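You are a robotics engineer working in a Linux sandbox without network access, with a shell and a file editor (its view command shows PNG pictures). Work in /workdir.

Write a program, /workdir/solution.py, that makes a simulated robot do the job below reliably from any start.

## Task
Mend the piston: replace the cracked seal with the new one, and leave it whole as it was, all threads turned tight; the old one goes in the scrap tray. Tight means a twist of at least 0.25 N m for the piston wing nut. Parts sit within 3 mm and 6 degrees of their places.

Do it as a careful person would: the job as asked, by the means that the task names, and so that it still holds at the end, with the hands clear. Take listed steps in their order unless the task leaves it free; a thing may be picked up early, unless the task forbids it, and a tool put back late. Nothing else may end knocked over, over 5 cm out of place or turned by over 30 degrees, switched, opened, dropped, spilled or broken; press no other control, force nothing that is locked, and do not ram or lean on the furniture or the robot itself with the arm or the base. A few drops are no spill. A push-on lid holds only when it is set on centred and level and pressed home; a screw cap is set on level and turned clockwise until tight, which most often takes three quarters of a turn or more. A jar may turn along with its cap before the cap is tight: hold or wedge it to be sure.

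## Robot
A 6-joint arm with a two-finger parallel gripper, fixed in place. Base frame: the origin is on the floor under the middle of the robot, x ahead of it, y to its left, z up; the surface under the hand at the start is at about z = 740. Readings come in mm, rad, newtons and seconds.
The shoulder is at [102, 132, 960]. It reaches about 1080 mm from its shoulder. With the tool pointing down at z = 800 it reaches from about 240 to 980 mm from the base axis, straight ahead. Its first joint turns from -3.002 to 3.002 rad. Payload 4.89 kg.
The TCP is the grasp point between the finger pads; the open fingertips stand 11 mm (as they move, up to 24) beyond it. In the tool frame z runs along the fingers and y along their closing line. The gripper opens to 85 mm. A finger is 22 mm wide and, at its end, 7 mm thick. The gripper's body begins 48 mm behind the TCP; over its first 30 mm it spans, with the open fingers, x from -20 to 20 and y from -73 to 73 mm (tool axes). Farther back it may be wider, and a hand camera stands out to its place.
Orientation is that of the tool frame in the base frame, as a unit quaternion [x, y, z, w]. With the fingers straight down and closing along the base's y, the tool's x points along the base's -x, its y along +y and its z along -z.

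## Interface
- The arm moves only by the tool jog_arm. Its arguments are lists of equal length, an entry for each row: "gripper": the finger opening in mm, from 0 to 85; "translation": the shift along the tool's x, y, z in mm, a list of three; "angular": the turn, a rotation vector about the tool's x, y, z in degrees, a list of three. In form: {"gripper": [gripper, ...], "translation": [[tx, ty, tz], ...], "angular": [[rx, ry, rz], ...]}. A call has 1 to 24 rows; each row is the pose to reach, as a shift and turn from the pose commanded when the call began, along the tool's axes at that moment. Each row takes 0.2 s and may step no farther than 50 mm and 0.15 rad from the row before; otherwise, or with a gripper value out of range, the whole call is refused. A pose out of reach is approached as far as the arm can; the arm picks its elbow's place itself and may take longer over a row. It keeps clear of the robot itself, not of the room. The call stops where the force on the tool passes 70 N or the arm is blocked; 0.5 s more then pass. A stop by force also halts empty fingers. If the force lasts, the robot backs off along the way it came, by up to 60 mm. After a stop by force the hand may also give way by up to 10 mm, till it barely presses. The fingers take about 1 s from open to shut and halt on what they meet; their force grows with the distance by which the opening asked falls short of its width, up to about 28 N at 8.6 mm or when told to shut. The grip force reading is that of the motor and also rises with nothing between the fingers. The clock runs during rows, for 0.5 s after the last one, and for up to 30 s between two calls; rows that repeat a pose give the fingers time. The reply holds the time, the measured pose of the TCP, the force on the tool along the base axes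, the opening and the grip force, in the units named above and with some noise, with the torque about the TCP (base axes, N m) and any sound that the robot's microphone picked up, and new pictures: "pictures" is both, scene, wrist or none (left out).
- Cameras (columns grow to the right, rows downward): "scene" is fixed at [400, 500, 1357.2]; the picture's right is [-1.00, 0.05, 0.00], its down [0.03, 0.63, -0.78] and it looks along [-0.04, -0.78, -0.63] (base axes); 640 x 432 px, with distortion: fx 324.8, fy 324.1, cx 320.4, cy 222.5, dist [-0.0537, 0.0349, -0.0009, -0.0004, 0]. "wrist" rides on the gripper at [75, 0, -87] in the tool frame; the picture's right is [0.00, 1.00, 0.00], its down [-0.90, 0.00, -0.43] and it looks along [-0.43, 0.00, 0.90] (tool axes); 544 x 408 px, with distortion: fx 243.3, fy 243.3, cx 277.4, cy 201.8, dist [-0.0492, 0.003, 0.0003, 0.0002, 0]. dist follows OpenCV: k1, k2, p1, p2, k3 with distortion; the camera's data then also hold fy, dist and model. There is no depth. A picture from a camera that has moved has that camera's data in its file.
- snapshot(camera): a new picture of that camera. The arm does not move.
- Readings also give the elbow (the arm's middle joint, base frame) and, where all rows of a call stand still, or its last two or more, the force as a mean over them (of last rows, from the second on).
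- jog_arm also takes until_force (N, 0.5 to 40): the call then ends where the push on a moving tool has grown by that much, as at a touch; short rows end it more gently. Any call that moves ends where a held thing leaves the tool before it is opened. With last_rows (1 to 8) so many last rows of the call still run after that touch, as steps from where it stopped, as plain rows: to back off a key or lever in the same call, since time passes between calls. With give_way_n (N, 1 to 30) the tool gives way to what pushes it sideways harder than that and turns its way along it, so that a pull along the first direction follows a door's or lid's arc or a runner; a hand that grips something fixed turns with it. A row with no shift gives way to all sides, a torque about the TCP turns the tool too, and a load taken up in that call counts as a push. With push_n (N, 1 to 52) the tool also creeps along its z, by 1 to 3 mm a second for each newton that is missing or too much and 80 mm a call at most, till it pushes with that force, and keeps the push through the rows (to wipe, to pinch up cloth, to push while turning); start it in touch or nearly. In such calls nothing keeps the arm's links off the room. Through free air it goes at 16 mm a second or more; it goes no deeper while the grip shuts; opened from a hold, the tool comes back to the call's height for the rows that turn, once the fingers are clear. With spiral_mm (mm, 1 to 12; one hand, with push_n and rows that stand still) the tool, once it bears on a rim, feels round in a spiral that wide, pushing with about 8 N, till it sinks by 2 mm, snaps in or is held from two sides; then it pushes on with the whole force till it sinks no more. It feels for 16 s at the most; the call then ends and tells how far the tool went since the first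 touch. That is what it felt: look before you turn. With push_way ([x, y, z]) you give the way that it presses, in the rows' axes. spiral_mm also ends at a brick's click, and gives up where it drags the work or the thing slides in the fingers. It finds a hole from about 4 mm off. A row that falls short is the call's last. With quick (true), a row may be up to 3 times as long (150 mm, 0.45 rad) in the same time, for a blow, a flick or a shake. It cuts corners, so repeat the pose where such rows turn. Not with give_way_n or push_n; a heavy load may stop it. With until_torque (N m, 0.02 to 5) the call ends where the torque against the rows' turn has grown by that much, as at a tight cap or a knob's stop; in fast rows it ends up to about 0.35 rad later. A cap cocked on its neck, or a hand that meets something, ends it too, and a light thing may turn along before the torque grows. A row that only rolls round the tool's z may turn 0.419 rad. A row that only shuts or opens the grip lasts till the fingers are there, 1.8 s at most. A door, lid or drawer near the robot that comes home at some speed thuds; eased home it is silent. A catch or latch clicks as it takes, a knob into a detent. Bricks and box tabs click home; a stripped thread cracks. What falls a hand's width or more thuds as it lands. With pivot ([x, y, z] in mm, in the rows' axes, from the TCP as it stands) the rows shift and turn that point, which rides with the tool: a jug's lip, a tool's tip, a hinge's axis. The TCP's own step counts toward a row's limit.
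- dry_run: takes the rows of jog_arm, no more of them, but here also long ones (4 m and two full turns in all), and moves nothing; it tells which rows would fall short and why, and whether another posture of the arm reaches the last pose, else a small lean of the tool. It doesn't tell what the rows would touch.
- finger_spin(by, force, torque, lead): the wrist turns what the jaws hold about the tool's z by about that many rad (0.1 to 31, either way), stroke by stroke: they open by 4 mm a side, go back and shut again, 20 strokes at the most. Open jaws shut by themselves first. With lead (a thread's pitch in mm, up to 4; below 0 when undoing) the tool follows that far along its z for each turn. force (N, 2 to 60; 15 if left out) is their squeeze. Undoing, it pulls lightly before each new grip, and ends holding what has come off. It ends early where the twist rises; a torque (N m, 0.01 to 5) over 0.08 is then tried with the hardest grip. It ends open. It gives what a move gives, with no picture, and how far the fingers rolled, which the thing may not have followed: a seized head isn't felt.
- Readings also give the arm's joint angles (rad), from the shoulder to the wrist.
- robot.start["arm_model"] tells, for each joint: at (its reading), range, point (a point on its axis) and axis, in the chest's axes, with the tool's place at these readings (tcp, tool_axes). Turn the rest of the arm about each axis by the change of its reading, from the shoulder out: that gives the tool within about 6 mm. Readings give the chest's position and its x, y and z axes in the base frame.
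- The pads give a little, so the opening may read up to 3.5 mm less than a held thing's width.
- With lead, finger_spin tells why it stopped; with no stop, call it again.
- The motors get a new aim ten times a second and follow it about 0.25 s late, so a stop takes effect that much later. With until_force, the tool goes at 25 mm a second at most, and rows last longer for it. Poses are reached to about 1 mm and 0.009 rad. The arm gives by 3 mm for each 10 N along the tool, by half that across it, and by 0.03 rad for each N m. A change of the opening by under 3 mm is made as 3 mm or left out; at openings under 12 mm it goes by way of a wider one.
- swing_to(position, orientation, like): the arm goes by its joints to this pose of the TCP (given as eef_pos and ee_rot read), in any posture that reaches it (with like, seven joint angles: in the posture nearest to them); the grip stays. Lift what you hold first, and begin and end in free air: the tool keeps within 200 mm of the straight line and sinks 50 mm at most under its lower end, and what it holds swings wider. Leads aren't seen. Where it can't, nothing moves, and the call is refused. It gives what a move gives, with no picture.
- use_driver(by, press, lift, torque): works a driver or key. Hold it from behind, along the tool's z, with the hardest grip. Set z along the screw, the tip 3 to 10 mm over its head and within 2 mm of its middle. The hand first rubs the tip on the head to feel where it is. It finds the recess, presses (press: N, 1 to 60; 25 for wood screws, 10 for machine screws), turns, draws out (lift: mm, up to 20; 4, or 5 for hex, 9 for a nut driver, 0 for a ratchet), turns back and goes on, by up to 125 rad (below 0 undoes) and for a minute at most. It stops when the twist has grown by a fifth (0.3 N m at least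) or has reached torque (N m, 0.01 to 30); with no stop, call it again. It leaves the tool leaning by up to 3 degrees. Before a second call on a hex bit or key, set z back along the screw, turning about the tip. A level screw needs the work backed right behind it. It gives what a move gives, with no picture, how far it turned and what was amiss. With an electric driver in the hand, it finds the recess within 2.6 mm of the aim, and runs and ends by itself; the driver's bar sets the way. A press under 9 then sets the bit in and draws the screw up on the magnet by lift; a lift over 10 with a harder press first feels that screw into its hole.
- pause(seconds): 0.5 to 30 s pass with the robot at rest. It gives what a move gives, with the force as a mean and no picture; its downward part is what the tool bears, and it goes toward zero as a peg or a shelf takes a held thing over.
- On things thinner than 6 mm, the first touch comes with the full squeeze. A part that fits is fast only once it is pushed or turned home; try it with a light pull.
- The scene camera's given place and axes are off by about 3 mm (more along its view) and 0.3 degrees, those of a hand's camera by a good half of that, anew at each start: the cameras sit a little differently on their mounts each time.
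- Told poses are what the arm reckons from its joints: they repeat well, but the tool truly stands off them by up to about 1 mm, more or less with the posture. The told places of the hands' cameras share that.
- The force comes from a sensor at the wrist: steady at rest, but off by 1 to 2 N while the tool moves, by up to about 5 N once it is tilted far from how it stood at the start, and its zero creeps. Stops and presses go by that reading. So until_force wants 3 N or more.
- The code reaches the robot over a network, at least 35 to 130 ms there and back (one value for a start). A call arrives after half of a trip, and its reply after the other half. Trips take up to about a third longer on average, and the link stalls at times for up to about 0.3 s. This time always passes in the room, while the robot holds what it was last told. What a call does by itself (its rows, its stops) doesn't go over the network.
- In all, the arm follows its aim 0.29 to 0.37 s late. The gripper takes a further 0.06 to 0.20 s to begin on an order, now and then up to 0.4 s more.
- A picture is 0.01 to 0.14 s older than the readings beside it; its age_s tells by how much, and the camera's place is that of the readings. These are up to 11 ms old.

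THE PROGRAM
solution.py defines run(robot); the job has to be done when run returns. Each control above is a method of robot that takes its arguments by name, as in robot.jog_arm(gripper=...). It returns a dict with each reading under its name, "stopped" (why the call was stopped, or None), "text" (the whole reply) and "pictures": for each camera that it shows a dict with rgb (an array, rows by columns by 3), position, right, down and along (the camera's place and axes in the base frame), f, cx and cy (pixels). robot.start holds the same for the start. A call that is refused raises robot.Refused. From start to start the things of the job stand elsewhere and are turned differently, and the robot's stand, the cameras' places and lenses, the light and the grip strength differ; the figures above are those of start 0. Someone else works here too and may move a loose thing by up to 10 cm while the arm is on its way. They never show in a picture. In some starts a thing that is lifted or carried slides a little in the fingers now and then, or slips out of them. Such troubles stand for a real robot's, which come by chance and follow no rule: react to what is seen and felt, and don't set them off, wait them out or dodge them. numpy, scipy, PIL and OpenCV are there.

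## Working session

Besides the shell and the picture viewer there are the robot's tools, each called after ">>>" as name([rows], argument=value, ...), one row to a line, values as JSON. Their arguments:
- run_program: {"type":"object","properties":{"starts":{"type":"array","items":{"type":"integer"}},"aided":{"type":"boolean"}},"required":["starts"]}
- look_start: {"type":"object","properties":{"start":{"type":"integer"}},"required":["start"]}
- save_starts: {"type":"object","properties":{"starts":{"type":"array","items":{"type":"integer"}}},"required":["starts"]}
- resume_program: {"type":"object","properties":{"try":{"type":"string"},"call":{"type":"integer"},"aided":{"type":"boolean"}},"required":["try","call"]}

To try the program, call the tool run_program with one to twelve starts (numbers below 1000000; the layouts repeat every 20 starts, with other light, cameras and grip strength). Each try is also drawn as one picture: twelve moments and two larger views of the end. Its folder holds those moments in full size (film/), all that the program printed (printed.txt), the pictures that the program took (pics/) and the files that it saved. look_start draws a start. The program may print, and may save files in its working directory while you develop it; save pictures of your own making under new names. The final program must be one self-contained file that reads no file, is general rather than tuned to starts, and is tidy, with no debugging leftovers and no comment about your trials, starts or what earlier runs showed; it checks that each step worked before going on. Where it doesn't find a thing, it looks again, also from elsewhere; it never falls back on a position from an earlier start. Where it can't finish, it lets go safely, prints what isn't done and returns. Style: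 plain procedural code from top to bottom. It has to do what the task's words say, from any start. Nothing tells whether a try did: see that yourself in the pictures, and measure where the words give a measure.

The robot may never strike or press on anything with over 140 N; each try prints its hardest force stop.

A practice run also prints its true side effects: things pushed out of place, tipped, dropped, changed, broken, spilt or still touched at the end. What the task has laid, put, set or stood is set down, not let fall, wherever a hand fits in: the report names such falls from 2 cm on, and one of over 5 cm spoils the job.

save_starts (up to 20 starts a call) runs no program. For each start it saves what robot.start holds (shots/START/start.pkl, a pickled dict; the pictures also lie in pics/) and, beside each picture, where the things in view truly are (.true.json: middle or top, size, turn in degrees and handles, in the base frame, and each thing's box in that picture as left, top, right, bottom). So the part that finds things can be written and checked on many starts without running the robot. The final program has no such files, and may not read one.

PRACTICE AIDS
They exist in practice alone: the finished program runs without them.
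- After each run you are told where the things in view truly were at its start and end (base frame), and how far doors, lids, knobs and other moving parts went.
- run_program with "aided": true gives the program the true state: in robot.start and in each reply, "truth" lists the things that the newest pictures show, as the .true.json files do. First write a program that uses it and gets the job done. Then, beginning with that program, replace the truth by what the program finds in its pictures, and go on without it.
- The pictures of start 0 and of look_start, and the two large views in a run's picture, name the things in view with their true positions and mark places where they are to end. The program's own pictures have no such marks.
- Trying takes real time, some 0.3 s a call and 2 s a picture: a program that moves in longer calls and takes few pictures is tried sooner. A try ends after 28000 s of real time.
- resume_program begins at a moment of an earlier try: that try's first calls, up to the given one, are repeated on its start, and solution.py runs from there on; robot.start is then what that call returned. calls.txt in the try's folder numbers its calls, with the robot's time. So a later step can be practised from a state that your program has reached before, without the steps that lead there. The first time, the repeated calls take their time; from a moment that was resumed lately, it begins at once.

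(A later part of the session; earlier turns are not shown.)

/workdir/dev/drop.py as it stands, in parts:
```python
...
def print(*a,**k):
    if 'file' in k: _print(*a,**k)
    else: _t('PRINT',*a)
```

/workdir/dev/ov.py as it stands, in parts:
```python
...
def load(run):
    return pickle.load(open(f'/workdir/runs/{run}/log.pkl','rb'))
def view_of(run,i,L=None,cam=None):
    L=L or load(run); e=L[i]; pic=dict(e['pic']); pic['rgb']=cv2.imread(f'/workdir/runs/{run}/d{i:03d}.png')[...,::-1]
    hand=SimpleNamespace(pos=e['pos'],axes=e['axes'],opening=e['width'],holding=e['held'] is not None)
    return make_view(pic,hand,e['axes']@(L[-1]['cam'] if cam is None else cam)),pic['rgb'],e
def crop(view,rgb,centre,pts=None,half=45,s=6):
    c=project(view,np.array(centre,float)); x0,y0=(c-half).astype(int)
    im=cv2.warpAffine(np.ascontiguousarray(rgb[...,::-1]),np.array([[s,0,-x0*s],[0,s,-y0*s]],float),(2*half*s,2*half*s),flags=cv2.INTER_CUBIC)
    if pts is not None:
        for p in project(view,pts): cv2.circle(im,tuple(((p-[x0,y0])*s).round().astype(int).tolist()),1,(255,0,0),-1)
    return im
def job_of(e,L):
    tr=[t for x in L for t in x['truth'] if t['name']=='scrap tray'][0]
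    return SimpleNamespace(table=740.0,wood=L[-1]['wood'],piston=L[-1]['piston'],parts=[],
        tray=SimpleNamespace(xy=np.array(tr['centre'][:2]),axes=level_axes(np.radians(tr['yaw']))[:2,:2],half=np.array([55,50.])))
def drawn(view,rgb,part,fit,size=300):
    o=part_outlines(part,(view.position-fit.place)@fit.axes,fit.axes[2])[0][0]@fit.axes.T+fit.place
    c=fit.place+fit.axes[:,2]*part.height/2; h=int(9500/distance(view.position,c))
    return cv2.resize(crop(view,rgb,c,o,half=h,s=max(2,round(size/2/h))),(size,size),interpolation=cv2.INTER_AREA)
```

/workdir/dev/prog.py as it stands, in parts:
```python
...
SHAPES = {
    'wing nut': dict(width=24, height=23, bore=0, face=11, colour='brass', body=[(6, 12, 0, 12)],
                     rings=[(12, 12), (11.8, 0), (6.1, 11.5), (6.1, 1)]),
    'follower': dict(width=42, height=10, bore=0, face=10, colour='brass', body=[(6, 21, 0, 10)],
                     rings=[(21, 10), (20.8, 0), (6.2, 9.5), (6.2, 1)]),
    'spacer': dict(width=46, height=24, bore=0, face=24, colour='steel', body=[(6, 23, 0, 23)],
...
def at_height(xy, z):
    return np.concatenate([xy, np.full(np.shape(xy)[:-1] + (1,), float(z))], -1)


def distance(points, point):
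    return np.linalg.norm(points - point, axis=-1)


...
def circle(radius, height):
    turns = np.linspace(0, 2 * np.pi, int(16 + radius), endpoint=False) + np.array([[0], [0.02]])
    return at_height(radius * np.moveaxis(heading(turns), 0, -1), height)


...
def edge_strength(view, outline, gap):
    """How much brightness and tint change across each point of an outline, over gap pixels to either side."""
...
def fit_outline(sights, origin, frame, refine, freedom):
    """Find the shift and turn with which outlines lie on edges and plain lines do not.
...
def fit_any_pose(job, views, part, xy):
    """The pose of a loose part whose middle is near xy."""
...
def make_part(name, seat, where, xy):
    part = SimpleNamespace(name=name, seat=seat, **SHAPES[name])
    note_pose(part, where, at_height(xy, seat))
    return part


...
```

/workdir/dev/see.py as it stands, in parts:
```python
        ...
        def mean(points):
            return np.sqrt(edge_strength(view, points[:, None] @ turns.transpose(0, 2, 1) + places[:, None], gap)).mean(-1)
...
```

View /workdir/a.png

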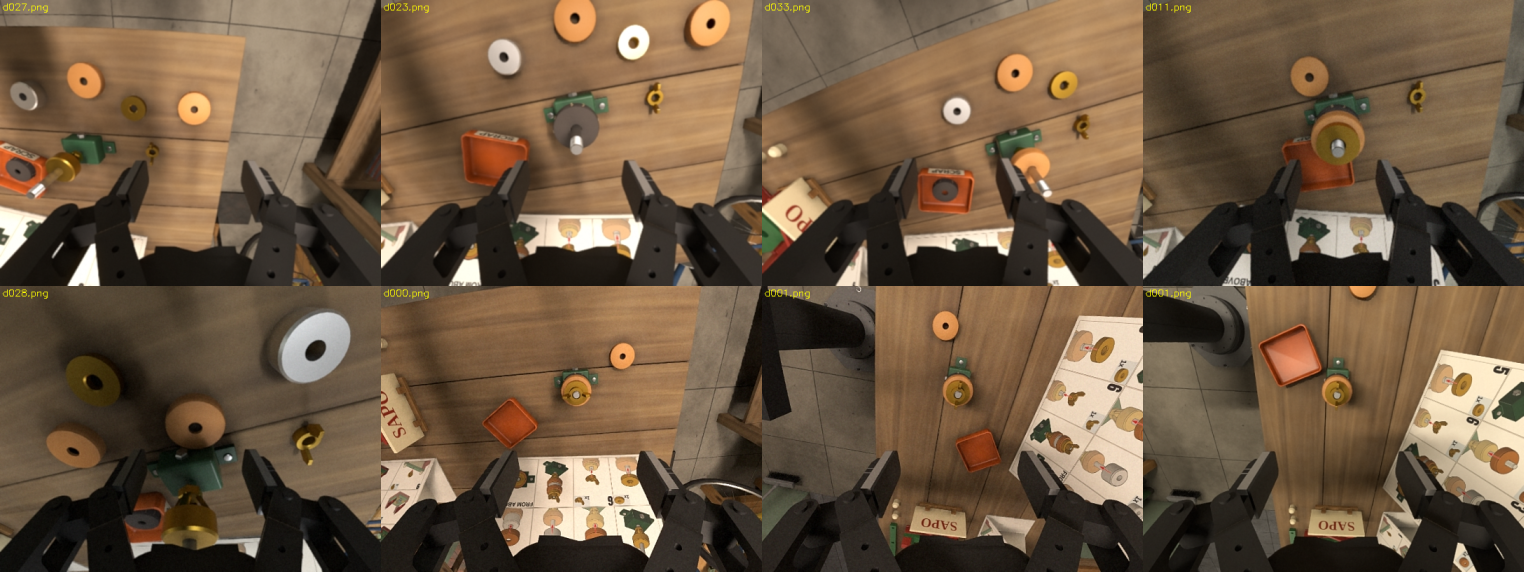

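```bash
cd /workdir; cat > dev/anyset.py <<'E'
# cases of fit_any_pose in the drop runs: (run, pic, name, colour, xy, truth)
import sys,re,glob,os; sys.path.insert(0,'/workdir/dev')
from ov import *
N={'wing nut':'piston wing nut','follower':'brass follower','spacer':'piston spacer','seal':'seal'}
def cases(pattern):
    out=[]
    for d in sorted(glob.glob('/workdir/runs/'+pattern)):
        run=os.path.basename(d); L=load(run); colour={}; last=None
        for l in open(d+'/trace.txt'):
            m=re.search(r'DROP (wing nut|\w+) (\w+)',l)
            if m: colour[m[1]]=m[2]
            m=re.search(r'p(\d+) fit_any_pose (wing nut|\w+) \[([-\d.]+), ([-\d.]+)\] q',l)
            if not m: continue
            i=int(m[1]); name=m[2]; xy=np.array([float(m[3]),float(m[4])])
            ts=[t for j in range(max(i-6,0),i+1) for t in L[j]['truth'] if t['name'].endswith(N[name]) and distance(np.array(t['centre'][:2]),xy)<30]
            t=ts[-1] if ts else None
            col=colour.get(name,SHAPES[name]['colour'])
            if t and 'cracked' in t['name']: col='black'
            if last and last[0]==name and distance(last[1],xy)<7 and (last[2] and last[2]['tilt'])==(t and t['tilt']) and last[3]>=1: continue
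            last=(name,xy,t,(last[3]+1) if last and last[0]==name and distance(last[1],xy)<7 else 0)
            out.append((run,i,name,col,xy,t))
    return out
if __name__=='__main__':
    for c in cases(sys.argv[1]): print(c[:4],c[4].round(),c[5] and (c[5]['name'],c[5]['tilt'],c[5]['centre'][2]))
E
python3 dev/anyset.py '020*' | cut -c1-120; python3 -c "
import pickle
L=pickle.load(open('runs/020_start8/log.pkl','rb')); print(L[19]['truth'])"; nproc
```

```text
('020_start10', 13, 'seal', 'tan') [567. -40.] ('seal', 0, 747.0)
('020_start10', 19, 'wing nut', 'brass') [ 747. -190.] ('piston wing nut', 130, 753.0)
('020_start10', 22, 'wing nut', 'brass') [ 747. -190.] ('piston wing nut', 130, 753.0)
('020_start10', 47, 'follower', 'brass') [ 546. -139.] ('brass follower', 90, 760.0)
('020_start10', 55, 'follower', 'brass') [ 603. -211.] ('brass follower', 0, 745.0)
('020_start10', 67, 'seal', 'tan') [ 768. -250.] ('seal', 180, 747.0)
('020_start10', 75, 'seal', 'tan') [ 627. -163.] ('seal', 171, 751.0)
('020_start10', 82, 'seal', 'tan') [ 627. -163.] ('seal', 171, 751.0)
('020_start10', 97, 'seal', 'tan') [624. -19.] ('seal', 180, 747.0)
('020_start10', 105, 'seal', 'tan') [ 618. -172.] ('seal', 180, 747.0)
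('020_start10', 113, 'seal', 'tan') [621. -31.] ('seal', 180, 747.0)
('020_start10', 121, 'seal', 'tan') [ 606. -169.] None
('020_start10', 129, 'seal', 'tan') [621. -22.] ('seal', 180, 747.0)
('020_start10', 137, 'seal', 'tan') [ 618. -169.] ('seal', 180, 747.0)
('020_start10', 145, 'seal', 'tan') [615. -22.] None
('020_start10', 153, 'seal', 'tan') [ 624. -169.] ('seal', 172, 750.0)
('020_start10', 161, 'seal', 'tan') [618. -13.] ('seal', 180, 747.0)
('020_start10', 169, 'seal', 'tan') [ 606. -160.] ('seal', 180, 747.0)
('020_start10', 177, 'spacer', 'steel') [600. -49.] ('piston spacer', 90, 766.0)
('020_start10', 184, 'spacer', 'steel') [600. -49.] ('piston spacer', 90, 766.0)
('020_start10', 275, 'seal', 'black') [621.   5.] ('cracked seal', 16, 754.0)
('020_start10', 283, 'seal', 'black') [ 615. -208.] ('cracked seal', 0, 747.0)
('020_start10', 293, 'follower', 'brass') [753. -76.] ('brass follower', 90, 760.0)
('020_start10', 301, 'follower', 'brass') [ 555. -160.] ('brass follower', 90, 921.0)
('020_start14', 13, 'seal', 'tan') [ 646. -229.] ('seal', 0, 747.0)
('020_start14', 19, 'wing nut', 'brass') [ 592. -277.] ('piston wing nut', 0, 751.0)
('020_start14', 26, 'wing nut', 'brass') [ 592. -277.] ('piston wing nut', 0, 751.0)
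('020_start14', 47, 'follower', 'brass') [ 550. -286.] None
('020_start14', 47, 'follower', 'brass') [ 553. -319.] ('brass follower', 0, 745.0)
('020_start14', 56, 'seal', 'tan') [ 718. -145.] None
('020_start14', 64, 'seal', 'tan') [ 592. -169.] ('seal', 180, 747.0)
('020_start14', 72, 'seal', 'tan') [ 646. -157.] ('seal', 180, 747.0)
('020_start14', 80, 'seal', 'tan') [ 688. -163.] ('seal', 180, 747.0)
('020_start14', 88, 'seal', 'tan') [ 586. -208.] ('seal', 180, 747.0)
('020_start14', 96, 'seal', 'tan') [ 646. -154.] ('seal', 180, 747.0)
('020_start14', 104, 'seal', 'tan') [ 694. -163.] None
('020_start14', 112, 'seal', 'tan') [ 580. -193.] ('seal', 180, 747.0)
('020_start14', 120, 'seal', 'tan') [ 646. -157.] ('seal', 180, 747.0)
('020_start14', 128, 'seal', 'tan') [ 691. -166.] None
('020_start14', 136, 'seal', 'tan') [ 583. -190.] None
('020_start14', 144, 'seal', 'tan') [ 646. -163.] None
('020_start14', 152, 'seal', 'tan') [ 694. -166.] ('seal', 180, 747.0)
('020_start14', 160, 'seal', 'tan') [ 580. -193.] ('seal', 180, 747.0)
('020_start14', 168, 'spacer', 'steel') [ 820. -388.] None
('020_start14', 175, 'spacer', 'steel') [ 820. -388.] None
('020_start14', 266, 'seal', 'black') [ 769. -109.] None
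('020_start14', 274, 'seal', 'black') [ 592. -178.] None
('020_start3', 13, 'seal', 'tan') [526. -93.] ('seal', 0, 747.0)
('020_start3', 19, 'wing nut', 'brass') [ 556. -225.] ('piston wing nut', 90, 751.0)
('020_start3', 26, 'wing nut', 'brass') [ 559. -225.] ('piston wing nut', 90, 751.0)
('020_start3', 33, 'wing nut', 'brass') [ 550. -216.] ('piston wing nut', 90, 751.0)
('020_start3', 40, 'wing nut', 'brass') [ 550. -213.] ('piston wing nut', 90, 751.0)
('020_start3', 54, 'wing nut', 'brass') [ 568. -201.] ('piston wing nut', 90, 751.0)
('020_start3', 61, 'wing nut', 'brass') [ 562. -201.] ('piston wing nut', 90, 751.0)
('020_start3', 85, 'wing nut', 'brass') [ 553. -195.] ('piston wing nut', 90, 751.0)
('020_start3', 92, 'wing nut', 'brass') [ 556. -192.] ('piston wing nut', 90, 751.0)
('020_start3', 106, 'wing nut', 'brass') [ 553. -183.] ('piston wing nut', 90, 751.0)
('020_start3', 113, 'wing nut', 'brass') [ 556. -180.] ('piston wing nut', 90, 751.0)
('020_start3', 120, 'follower', 'brass') [ 685. -222.] ('brass follower', 0, 749.0)
('020_start3', 128, 'follower', 'brass') [ 556. -303.] ('brass follower', 0, 745.0)
('020_start3', 137, 'seal', 'tan') [787.  27.] ('seal', 180, 747.0)
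('020_start3', 144, 'seal', 'tan') [787.  27.] ('seal', 180, 747.0)
('020_start3', 194, 'seal', 'tan') [ 529. -261.] ('seal', 180, 747.0)
('020_start3', 202, 'seal', 'tan') [ 586. -117.] ('seal', 180, 747.0)
('020_start3', 210, 'seal', 'tan') [ 526. -264.] None
('020_start3', 218, 'seal', 'tan') [ 589. -117.] ('seal', 180, 747.0)
('020_start3', 226, 'seal', 'tan') [ 523. -267.] ('seal', 180, 747.0)
('020_start3', 233, 'seal', 'tan') [ 460. -315.] None
('020_start3', 240, 'spacer', 'steel') [ 607. -174.] None
('020_start3', 243, 'spacer', 'steel') [625.  -3.] None
('020_start3', 251, 'spacer', 'steel') [ 550. -294.] None
('020_start3', 259, 'spacer', 'steel') [628. -81.] None
('020_start3', 267, 'spacer', 'steel') [ 547. -297.] None
('020_start3', 275, 'spacer', 'steel') [631. -84.] None
('020_start3', 283, 'spacer', 'steel') [ 547. -297.] None
('020_start3', 291, 'spacer', 'steel') [631. -81.] None
('020_start3', 299, 'spacer', 'steel') [ 547. -300.] None
('020_start3', 307, 'spacer', 'steel') [631. -84.] None
('020_start3', 315, 'spacer', 'steel') [ 547. -297.] None
('020_start3', 323, 'spacer', 'steel') [631. -84.] None
('020_start3', 331, 'spacer', 'steel') [ 547. -300.] None
('020_start3', 339, 'spacer', 'steel') [628. -81.] None
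('020_start8', 13, 'seal', 'tan') [737. 101.] ('seal', 0, 747.0)
('020_start8', 19, 'wing nut', 'brass') [ 671. -112.] ('piston wing nut', 130, 749.0)
('020_start8', 26, 'wing nut', 'brass') [ 671. -112.] ('piston wing nut', 130, 749.0)
('020_start8', 47, 'follower', 'brass') [ 671. -112.] None
('020_start8', 50, 'follower', 'brass') [ 899. -121.] ('brass follower', 90, 760.0)
('020_start8', 58, 'follower', 'brass') [ 749. -211.] ('brass follower', 180, 745.0)
('020_start8', 70, 'seal', 'tan') [ 911. -148.] None
('020_start8', 77, 'seal', 'tan') [ 911. -148.] None
('020_start8', 106, 'seal', 'tan') [ 758. -199.] ('seal', 180, 911.0)
('020_start8', 114, 'seal', 'tan') [827. -37.] ('seal', 171, 750.0)
('020_start8', 121, 'seal', 'tan') [827. -37.] ('seal', 171, 750.0)
('020_start8', 158, 'spacer', 'steel') [878. -82.] ('piston spacer', 90, 762.0)
('020_start8', 166, 'spacer', 'steel') [ 746. -214.] ('piston spacer', 90, 923.0)
('020_start8', 174, 'spacer', 'steel') [677. -28.] ('piston spacer', 90, 762.0)
('020_start8', 182, 'spacer', 'steel') [ 746. -214.] ('piston spacer', 0, 752.0)
('020_start8', 191, 'seal', 'black') [ 653. -229.] None
[{'name': 'seal', 'centre': [738.0, 101.0, 747.0], 'size': [56.0, 55.0, 14.0], 'yaw': -144.0, 'tilt': 0, 'foot_top_z': [740.0, 754.0]}, {'name': 'piston spacer', 'centre': [800.0, -100.0, 841.0], 'size': [46.0, 43.0, 24.0], 'yaw': -90.0, 'tilt': 0, 'foot_top_z': [829.0, 853.0]}, {'name': 'seal', 'centre': [800.0, -100.0, 850.0], 'size': [56.0, 55.0, 14.0], 'yaw': -90.0, 'tilt': 0, 'foot_top_z': [843.0, 857.0]}, {'name': 'brass follower', 'centre': [800.0, -100.0, 862.0], 'size': [42.0, 40.0, 10.0], 'yaw': -90.0, 'tilt': 0, 'foot_top_z': [857.0, 867.0]}, {'name': 'piston wing nut', 'centre': [674.0, -112.0, 749.0], 'size': [48.0, 24.0, 23.0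], 'yaw': 49.0, 'tilt': 130, 'foot_top_z': [732.0, 765.0]}, {'name': 'cracked seal', 'centre': [800.0, -100.0, 822.0], 'size': [56.0, 55.0, 14.0], 'yaw': -90.0, 'tilt': 0, 'foot_top_z': [815.0, 829.0]}, {'name': 'scrap tray', 'centre': [887.0, -253.0, 753.0], 'size': [110.0, 100.0, 26.0], 'yaw': -96.0, 'tilt': 0, 'foot_top_z': [740.0, 766.0]}, {'name': 'pump piston leaflet', 'centre': [1102.0, -198.0, 873.0], 'size': [420.0, 193.0, 265.0], 'yaw': -79.0, 'tilt': 0, 'foot_top_z': [740.0, 1005.0]}]
2
```

```bash
cd /workdir; cat > dev/fits.py <<'E'
# usage: fits.py out.png raw|fit run:pic ...   shows the three views of each any-pose case
import sys; sys.path.insert(0,'/workdir/dev')
from anyset import *
rows=[]; C={}
for a in sys.argv[3:]:
    run,i=a.split(':'); i=int(i); L=load(run)
    if run not in C: C[run]=cases(run)
    _,_,name,colour,xy,t=[c for c in C[run] if c[1]==i][-1]; part=make_part(name,0,'lost',np.zeros(2)); part.colour=colour
    vs=[view_of(run,j,L) for j in (i-2,i-1,i)]; job=job_of(L[i],L); job.table=L[-1]['table']
    if sys.argv[2]=='fit':
        fit=fit_any_pose(job,[v[0] for v in vs],part,xy); ims=[drawn(*v[:2],part,fit,255) for v in vs]
        s='%s q%.2f c%.2f l%d t%s'%(a[9:],fit.quality,fit.colour,np.degrees(np.arccos(fit.axes[2,2])),t and t['tilt'])
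    else:
        c=at_height(xy,750); ims=[cv2.resize(crop(v[0],v[1],c,half=int(10500/distance(v[0].position,c)),s=4),(255,255),interpolation=cv2.INTER_AREA) for v in vs]; s='%s t%s'%(a[9:],t and t['tilt'])
    cv2.putText(ims[0],s,(3,16),0,0.5,(0,255,255),1); rows.append(np.hstack(ims))
if len(rows)%2: rows.append(rows[0]*0)
cv2.imwrite(sys.argv[1],np.vstack([np.hstack(rows[i:i+2]) for i in range(0,len(rows),2)]))
E
python3 dev/fits.py a.png raw 020_start8:19 020_start14:19 020_start3:19 020_start8:70 020_start10:97 020_start8:114 020_start8:166 020_start8:182
```

```text
(no output)
```

View /workdir/a.png

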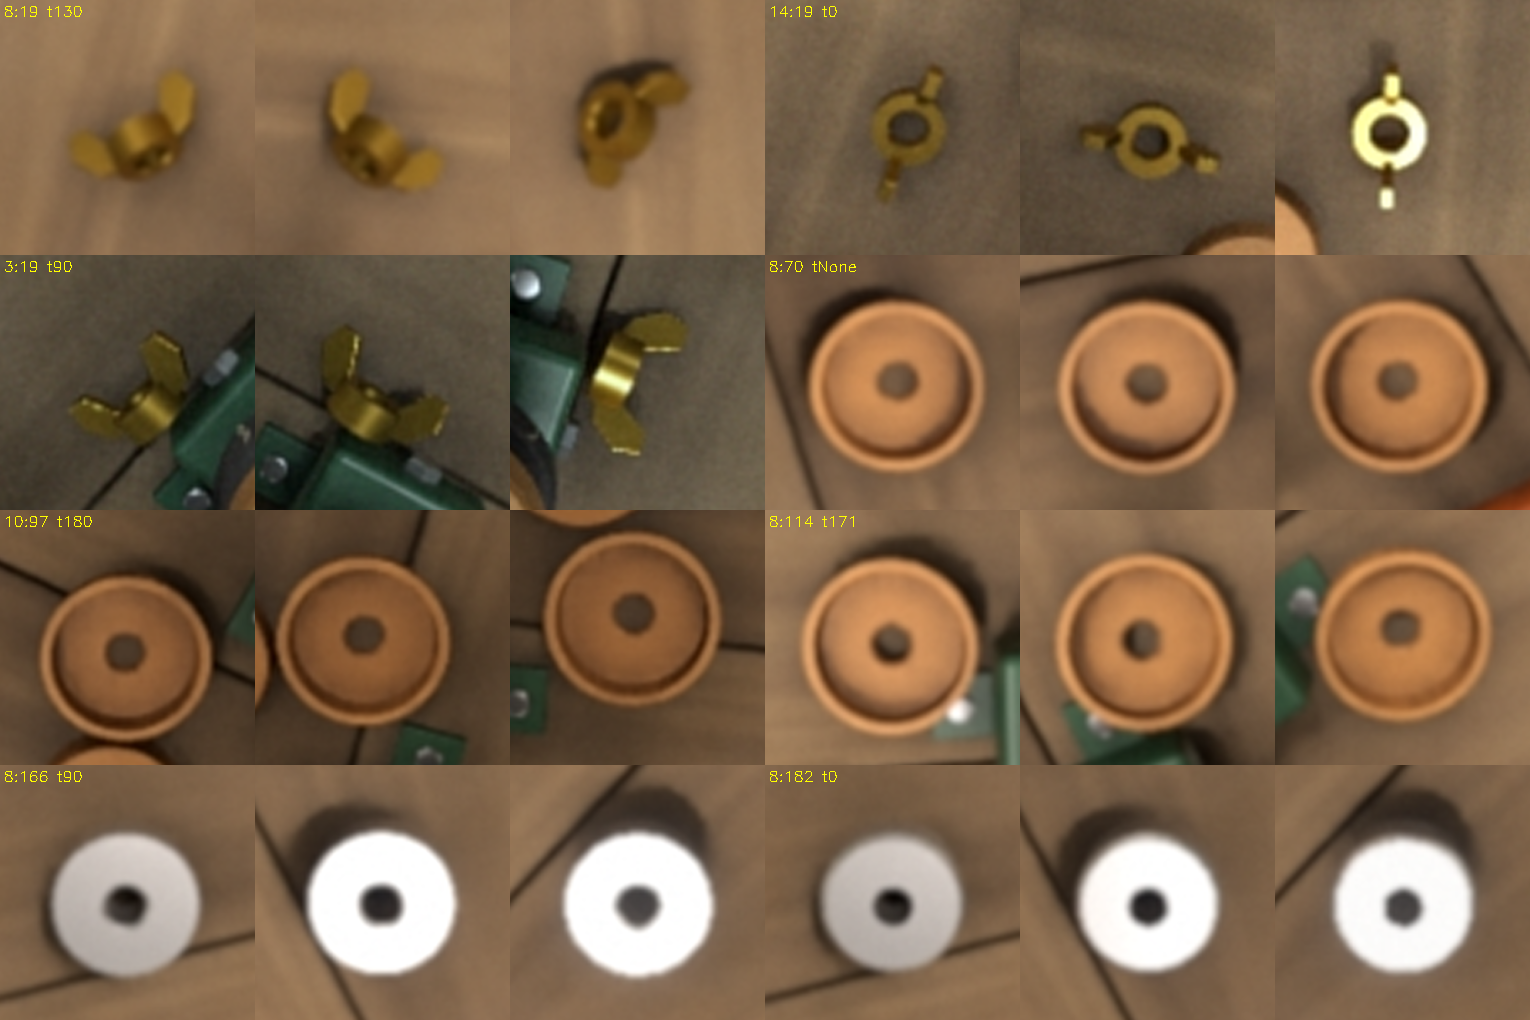

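```bash
cd /workdir; sed -n '/DROP wing/,/RESULT/p' runs/020_start3/trace.txt | grep -vE "likely|find_tray" | sed "s/'//g" | cut -c1-220 | head -40; python3 dev/fits.py a.png fit 020_start8:19 020_start14:19 020_start3:19 020_start3:40 020_start10:97 020_start8:70
```

```text
 198.7 c94 p13 DROP wing nut brass high [537.2, -177.6]
 199.7 c95 p13 bring wing nut fumble DONE
 225.4 c110 p19 fit_any_pose wing nut [555.77, -224.66] q 0.43 col 0.95 [571.51, -227.25, 750.56] lean 89 ERR ([1.04, -1.43, -0.26], 90)
 225.4 c110 p19 grip_plan wing nut {xy: [549.76, -225.66], height: 25.17, yaw: 3.06, tilt: 0.35, room: -4.4, score: -16.44}
 238.8 c114 p20 fit_part [see_on_table, pick_up] wing nut {place: [571.8, -226.76, 750.56], quality: 0.3, x: 0.29, y: 0.49, colour: 1.0, found: True} ERR ([1.33, -0.94, -0.26], 90)
 245.2 c117 p20 PRINT Trying again: the fingers did not close on the wing nut.
 274.9 c133 p26 fit_any_pose wing nut [558.77, -224.66] q 0.41 col 0.95 [572.66, -225.68, 749.93] lean 91 ERR ([1.21, -0.61, -1.24], 90)
 274.9 c133 p26 grip_plan wing nut {xy: [548.79, -223.51], height: 25.37, yaw: 3.06, tilt: 0.5, room: -4.85, score: -21.62}
 288.6 c137 p27 fit_part [see_on_table, pick_up] wing nut {place: [574.53, -225.36, 749.93], quality: 0.32, x: 1.87, y: 0.32, colour: 1.0, found: True} ERR ([3.09, -0.29, -1.24], 90)
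 292.9 c139 p27    jog set_opening<close_on<pick_up [550.3, -222.6, 765.9] [0.3, 0.2, 1.7] 0.01 33.5 stopped in row 2: the held thing left the tool; the commande []
 294.6 c140 p27 PRINT Trying again: the fingers did not close on the wing nut.
 323.9 c156 p33 fit_any_pose wing nut [549.77, -215.66] q 0.44 col 0.95 [565.16, -215.5, 750.26] lean 93 ERR ([1.76, 0.17, -1.32], 90)
 323.9 c156 p33 grip_plan wing nut {xy: [543.55, -218.19], height: 25.17, yaw: 3.29, tilt: 0.35, room: 3.08, score: 7.81}
 336.8 c160 p34 fit_part [see_on_table, pick_up] wing nut {place: [566.99, -216.01, 750.26], quality: 0.41, x: 1.83, y: -0.52, colour: 1.0, found: True} ERR ([3.58, -0.35, -1.32], 90)
 343.2 c163 p34 PRINT Trying again: the fingers did not close on the wing nut.
 372.8 c179 p40 fit_any_pose wing nut [549.77, -212.66] q 0.42 col 0.95 [565.81, -210.71, 747.9] lean 95 ERR ([1.52, 0.35, -4.18], 90)
 372.8 c179 p40 grip_plan wing nut {xy: [542.29, -215.0], height: 25.37, yaw: 3.34, tilt: 0.5, room: 4.81, score: 9.65}
 385.1 c183 p41 fit_part [see_on_table, pick_up] wing nut {place: [569.64, -210.64, 747.9], quality: 0.37, x: 3.83, y: 0.08, colour: 1.0, found: True} ERR ([5.35, 0.43, -4.18], 90)
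 391.6 c186 p41 PRINT Trying again: the fingers did not close on the wing nut.
 421.0 c202 p47 fit_any_pose wing nut [552.77, -209.66] q 0.46 col 0.9 [565.96, -207.08, 750.28] lean 93 ERR ([1.9, -0.16, -1.41], 90)
 421.0 c202 p47 grip_plan wing nut {xy: [541.2, -214.18], height: 25.02, yaw: 3.43, tilt: 0.65, room: 4.21, score: 3.76}
 433.1 c206 p48 fit_part [see_on_table, pick_up] wing nut {place: [565.51, -206.98, 750.28], quality: 0.29, x: -0.44, y: 0.1, colour: 1.0, found: True} ERR ([1.45, -0.05, -1.41], 90)
 439.5 c209 p48 PRINT Trying again: the fingers did not close on the wing nut.
 469.1 c225 p54 fit_any_pose wing nut [567.77, -200.66] q 0.38 col 1.0 [572.78, -203.12, 748.53] lean 93 ERR ([0.61, -0.46, -3.0], 90)
 469.1 c225 p54 grip_plan wing nut {xy: [549.45, -197.71], height: 25.37, yaw: 2.93, tilt: 0.5, room: -0.45, score: -6.78}
 481.5 c229 p55 fit_part [see_on_table, pick_up] wing nut {place: [575.77, -203.86, 748.53], quality: 0.25, x: 2.99, y: -0.74, colour: 1.0, found: True} ERR ([3.6, -1.2, -3.0], 90)
 483.8 c230 p55    jog pick_up [551.2, -197.4, 782.3] [-0.3, -0.2, 1.4] 0.01 58.0 stopped in row 6: the force on the tool changed by as much a []
 483.8 c230 p55 PRINT Trying again: the fingers met something on their way to the wing nut.
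 512.3 c246 p61 fit_any_pose wing nut [561.77, -200.66] q 0.3 col 0.0 [551.42, -193.37, 753.88] lean 75 ERR ([-5.33, -3.6, 5.95], 90)
 529.4 c252 p64 fit_any_pose wing nut [561.77, -200.66] q 0.39 col 1.0 [572.77, -203.18, 748.02] lean 94 ERR ([0.66, -0.32, -3.84], 90)
 529.4 c252 p64 grip_plan wing nut {xy: [549.55, -197.41], height: 25.37, yaw: 2.91, tilt: 0.5, room: -0.67, score: -7.52}
 541.7 c256 p65 fit_part [see_on_table, pick_up] wing nut {place: [575.47, -204.79, 748.02], quality: 0.27, x: 2.7, y: -1.61, colour: 0.98, found: True} ERR ([3.36, -1.93, -3.84], 90)
 544.0 c257 p65    jog pick_up [551.2, -198.6, 782.4] [-0.3, -0.7, 1.7] 0.04 58.0 stopped in row 6: the force on the tool changed by as much a []
 544.0 c257 p65 PRINT Trying again: the fingers met something on their way to the wing nut.
 572.4 c273 p71 fit_any_pose wing nut [567.77, -200.66] q 0.41 col 0.97 [573.09, -202.83, 748.57] lean 94 ERR ([0.94, -0.18, -3.33], 90)
 572.4 c273 p71 grip_plan wing nut {xy: [549.76, -197.55], height: 25.37, yaw: 2.94, tilt: 0.5, room: -0.16, score: -5.88}
 584.9 c277 p72 fit_part [see_on_table, pick_up] wing nut {place: [576.45, -203.91, 748.57], quality: 0.28, x: 3.35, y: -1.08, colour: 1.0, found: True} ERR ([4.29, -1.26, -3.33], 90)
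 587.2 c278 p72    jog pick_up [551.6, -198.3, 782.3] [-0.3, -0.2, 1.5] 0.01 58.3 stopped in row 5: the force on the tool changed by as much a []
 587.2 c278 p72 PRINT Trying again: the fingers met something on their way to the wing nut.
 615.7 c294 p78 fit_any_pose wing nut [564.77, -200.66] q 0.39 col 0.97 [572.67, -201.26, 749.72] lean 92 ERR ([0.38, 0.93, -1.64], 90)
```

View /workdir/a.png

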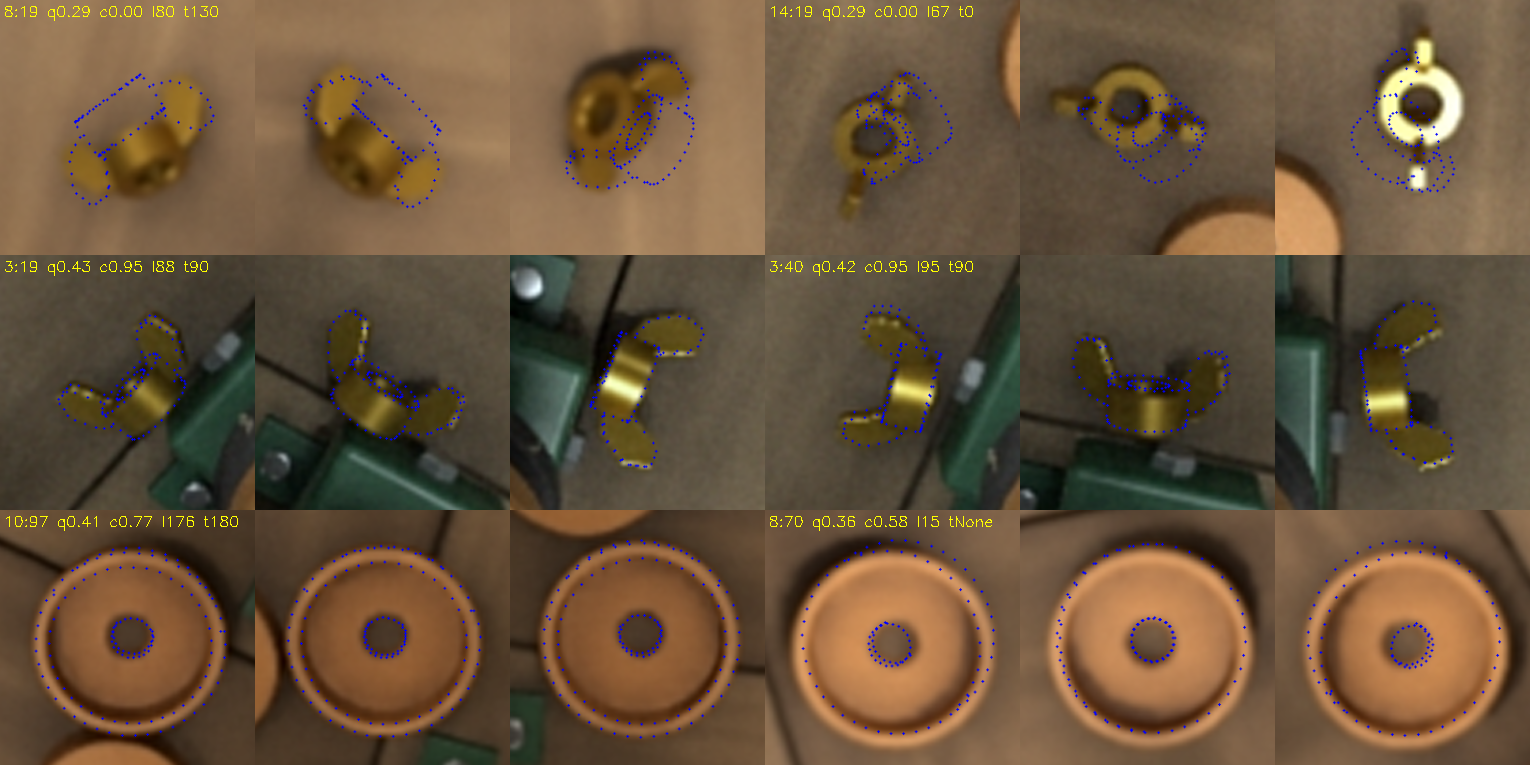

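```bash
cd /workdir; sed -n '115,118p;160,164p;184,187p' runs/020_start3/calls.txt | cut -c1-260; ls runs/020_start3 | grep -v '^d[0-9]'; ls runs/020_start3/film
```

```text
115 241.5 s jog_arm
116 243.4 s jog_arm
117 245.2 s jog_arm
118 248.2 s jog_arm
160 336.8 s snapshot
161 339.4 s jog_arm
162 341.4 s jog_arm
163 343.2 s jog_arm
164 346.2 s jog_arm
184 387.8 s jog_arm
185 389.8 s jog_arm
186 391.6 s jog_arm
187 394.5 s jog_arm
calls.txt
film
film.png
log.pkl
pics
printed.txt
solution.py
trace.txt
00_0s.png
01_51s.png
02_133s.png
03_213s.png
04_335s.png
05_659s.png
06_819s.png
07_1123s.png
08_1387s.png
09_1709s.png
10_2339s.png
11_2555s.png
```

```bash
cd /workdir; sed -n '/DROP spacer/,/RESULT/p' runs/020_start3/trace.txt | grep -vE "likely|find_tray" | sed "s/'//g" | cut -c1-170 | head -22; grep -h "see_on_table, pick_up" <(sed "s/'//g" runs/020_start{3,10,14}/trace.txt) | grep False | cut -c1-200 | head -8;  python3 dev/fits.py a.png fit 020_start3:251 020_start3:259 020_start10:177 020_start14:168 020_start8:158 020_start8:174
```

```text
1685.4 c870 p234 DROP spacer steel high [624.7, -155.5]
1686.6 c871 p234 bring spacer fumble DONE
1711.9 c886 p240 fit_any_pose spacer [606.77, -173.66] q 0.17 col 0.24 [595.82, -186.22, 761.2] lean 70 ERR None
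1722.1 c892 p243 fit_any_pose spacer [624.77, -2.66] q 0.57 col 1.0 [624.91, -1.25, 763.31] lean 178 ERR None
1722.1 c892 p243 grip_plan spacer {xy: [615.79, 1.23], height: 25.02, yaw: 2.87, tilt: 0.65, room: 20, score: 23.78}
1729.3 c896 p244 fit_part [see_on_table, pick_up] spacer {place: [625.88, -1.52, 763.31], quality: 0.53, x: 0.96, y: -0.27, colour: 1.0, found: True} ERR None
1733.8 c898 p244 close_on spacer 45.6 1.89 -2.52 [0.1, 0.0, 0.1]
1739.0 c902 p245 grip_plan spacer {xy: [559.25, -309.05], height: 21.58, yaw: 2.17, tilt: -1.05, room: 20, score: 23.6}
1748.5 c907 p245    jog set_down<park [559.1, -309.2, 769.8] [-1.2, 1.2, 0.7] 0.02 45.6 stopped in row 11: the force on the tool changed by as much  []
1787.7 c927 p251 fit_any_pose spacer [549.77, -293.66] q 0.33 col 0.89 [542.29, -286.33, 760.82] lean 92 ERR None
1787.7 c927 p251 grip_plan spacer {xy: [549.06, -295.61], height: 22.69, yaw: 5.28, tilt: 0.0, room: 10.97, score: 23.47}
1802.5 c932 p252 fit_part [see_on_table, pick_up] spacer {place: [541.88, -286.15, 760.82], quality: 0.32, x: -0.4, y: 0.18, colour: 0.76, found: True} ERR None
1806.9 c934 p252 close_on spacer 45.3 2.38 -1.61 [-1.0, 0.5, 0.9]
1814.5 c938 p253 grip_plan spacer {xy: [625.28, -83.36], height: 21.58, yaw: 3.73, tilt: -1.05, room: 20, score: 22.0}
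1826.6 c943 p253    jog set_down<park [625.0, -83.0, 760.1] [-2.7, 0.3, -0.1] 0.21 45.3 stopped in row 17: the force on the tool changed by as much  []
1859.3 c962 p259 fit_any_pose spacer [627.77, -80.66] q 0.59 col 1.0 [628.41, -80.88, 763.25] lean 177 ERR None
1859.3 c962 p259 grip_plan spacer {xy: [619.17, -77.73], height: 25.02, yaw: 2.74, tilt: 0.65, room: 19.73, score: 23.89}
1865.4 c966 p260 fit_part [see_on_table, pick_up] spacer {place: [629.22, -80.68, 763.25], quality: 0.47, x: 0.81, y: 0.2, colour: 0.99, found: True} ERR None
1870.0 c968 p260 close_on spacer 43.1 2.55 -2.5 [0.1, -0.1, 2.2]
1875.0 c972 p261 grip_plan spacer {xy: [559.25, -309.05], height: 21.58, yaw: 2.17, tilt: -1.05, room: 20, score: 23.6}
1884.5 c977 p261    jog set_down<park [558.9, -309.1, 771.2] [-0.9, 1.3, 1.2] 0.04 43.1 stopped in row 11: the force on the tool changed by as much  []
1923.8 c997 p267 fit_any_pose spacer [546.77, -296.66] q 0.35 col 0.93 [538.42, -290.1, 760.87] lean 92 ERR None
1080.5 c527 p138 fit_part [see_on_table, pick_up] seal {place: [782.15, 28.26, 754.82], quality: 0.16, x: -3.07, y: 0.39, colour: 0.32, found: False} ERR ([-2.41, 0.24, 0.84], 180)
1115.8 c547 p145 fit_part [see_on_table, pick_up] seal {place: [782.86, 28.52, 754.45], quality: 0.18, x: -2.55, y: 0.37, colour: 0.25, found: False} ERR ([-1.71, 0.4, 0.46], 180)
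1151.2 c567 p152 fit_part [see_on_table, pick_up] seal {place: [783.09, 28.16, 754.32], quality: 0.17, x: -2.21, y: -0.12, colour: 0.29, found: False} ERR ([-1.44, -0.04, 0.34], 180)
1186.3 c587 p159 fit_part [see_on_table, pick_up] seal {place: [783.24, 28.12, 754.16], quality: 0.18, x: -2.02, y: 0.03, colour: 0.22, found: False} ERR ([-1.22, 0.06, 0.19], 180)
1221.4 c607 p166 fit_part [see_on_table, pick_up] seal {place: [783.03, 28.68, 754.6], quality: 0.17, x: -2.29, y: 0.52, colour: 0.32, found: False} ERR ([-1.62, 0.43, 0.61], 180)
1256.7 c627 p173 fit_part [see_on_table, pick_up] seal {place: [782.71, 28.28, 754.59], quality: 0.18, x: -2.36, y: 0.35, colour: 0.33, found: False} ERR ([-1.78, 0.16, 0.61], 180)
1291.7 c647 p180 fit_part [see_on_table, pick_up] seal {place: [783.26, 28.53, 754.57], quality: 0.16, x: -2.09, y: 0.46, colour: 0.28, found: False} ERR ([-1.21, 0.31, 0.59], 180)
1663.2 c860 p234 fit_part [see_on_table, pick_up] seal {place: [458.73, -313.11, 754.9], quality: 0.17, x: -0.92, y: 2.72, colour: 0.13, found: False} ERR None
```

View /workdir/a.png

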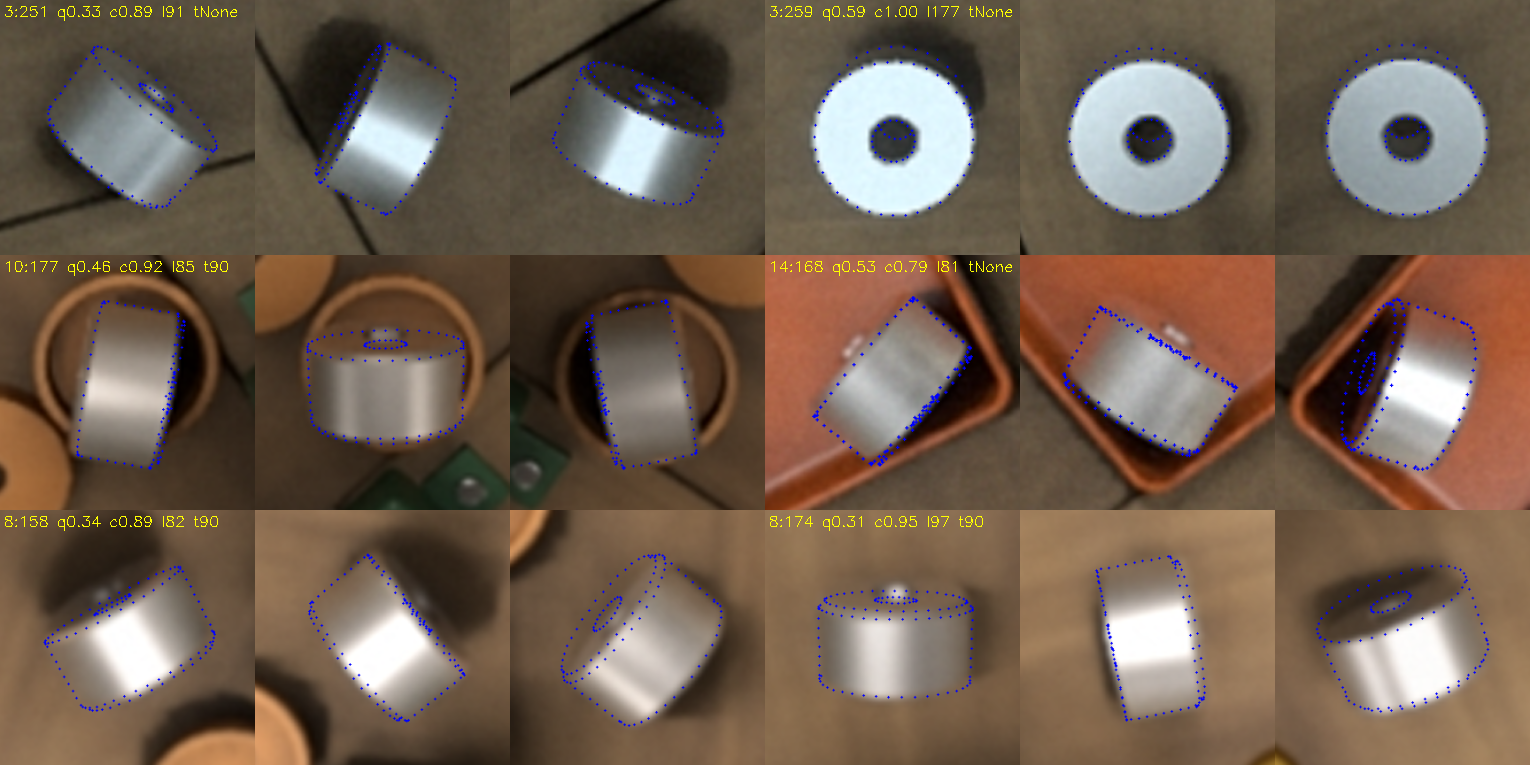

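```bash
cd /workdir; cat > dev/t_lip.py <<'E'
import sys; sys.path.insert(0,'/workdir/dev')
from anyset import *
acc={}
for run,i,name,colour,xy,t in cases('020*'):
    if name!='seal' or not t or t['tilt']!=180 or t['centre'][2]>750 or colour!='tan': continue
    L=load(run); vs=[view_of(run,j,L)[0] for j in (i-2,i-1,i)]
    ring=np.concatenate([circle(27.8,14),circle(6.2,4)],1)
    f=fit_outline([(v,ring,circle(15,4)) for v in vs],np.array([*t['centre'][:2],740.]),np.eye(3),2,dict(x=(2,1),y=(2,1),z=(1,1)))
    for h in (14,4):
        for r in np.arange(4,31,.5):
            acc.setdefault((h,r),[]).append(np.mean([edge_strength(v,(circle(r,h)+f.place)[:,None],.7).mean() for v in vs]))
    acc.setdefault('z',[]).append(f.z)
print(np.round(acc['z'],1))
for h in (14,4): print(h,' '.join('%g:%.2f'%(r,np.mean(acc[h,r])) for r in np.arange(4,31,.5) if r<8 or r>20))
E
python3 dev/t_lip.py
```

```text
[ 2.   2.   2.   1.6  2.   1.7  1.5  1.8  0.9  0.5  0.6  0.4  0.4  0.5
  0.6  1.1  1.   0.3 -0.3  0.1 -0.1  0.3  0.1]
14 4:0.34 4.5:0.35 5:0.35 5.5:0.34 6:0.33 6.5:0.32 7:0.31 7.5:0.30 20.5:0.34 21:0.35 21.5:0.34 22:0.32 22.5:0.32 23:0.34 23.5:0.40 24:0.49 24.5:0.56 25:0.57 25.5:0.52 26:0.41 26.5:0.35 27:0.45 27.5:0.56 28:0.61 28.5:0.60 29:0.55 29.5:0.48 30:0.43 30.5:0.39
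4 4:0.38 4.5:0.40 5:0.42 5.5:0.44 6:0.45 6.5:0.47 7:0.48 7.5:0.46 20.5:0.22 21:0.24 21.5:0.27 22:0.32 22.5:0.39 23:0.43 23.5:0.46 24:0.45 24.5:0.41 25:0.40 25.5:0.42 26:0.47 26.5:0.53 27:0.57 27.5:0.58 28:0.57 28.5:0.54 29:0.51 29.5:0.46 30:0.43 30.5:0.42
```

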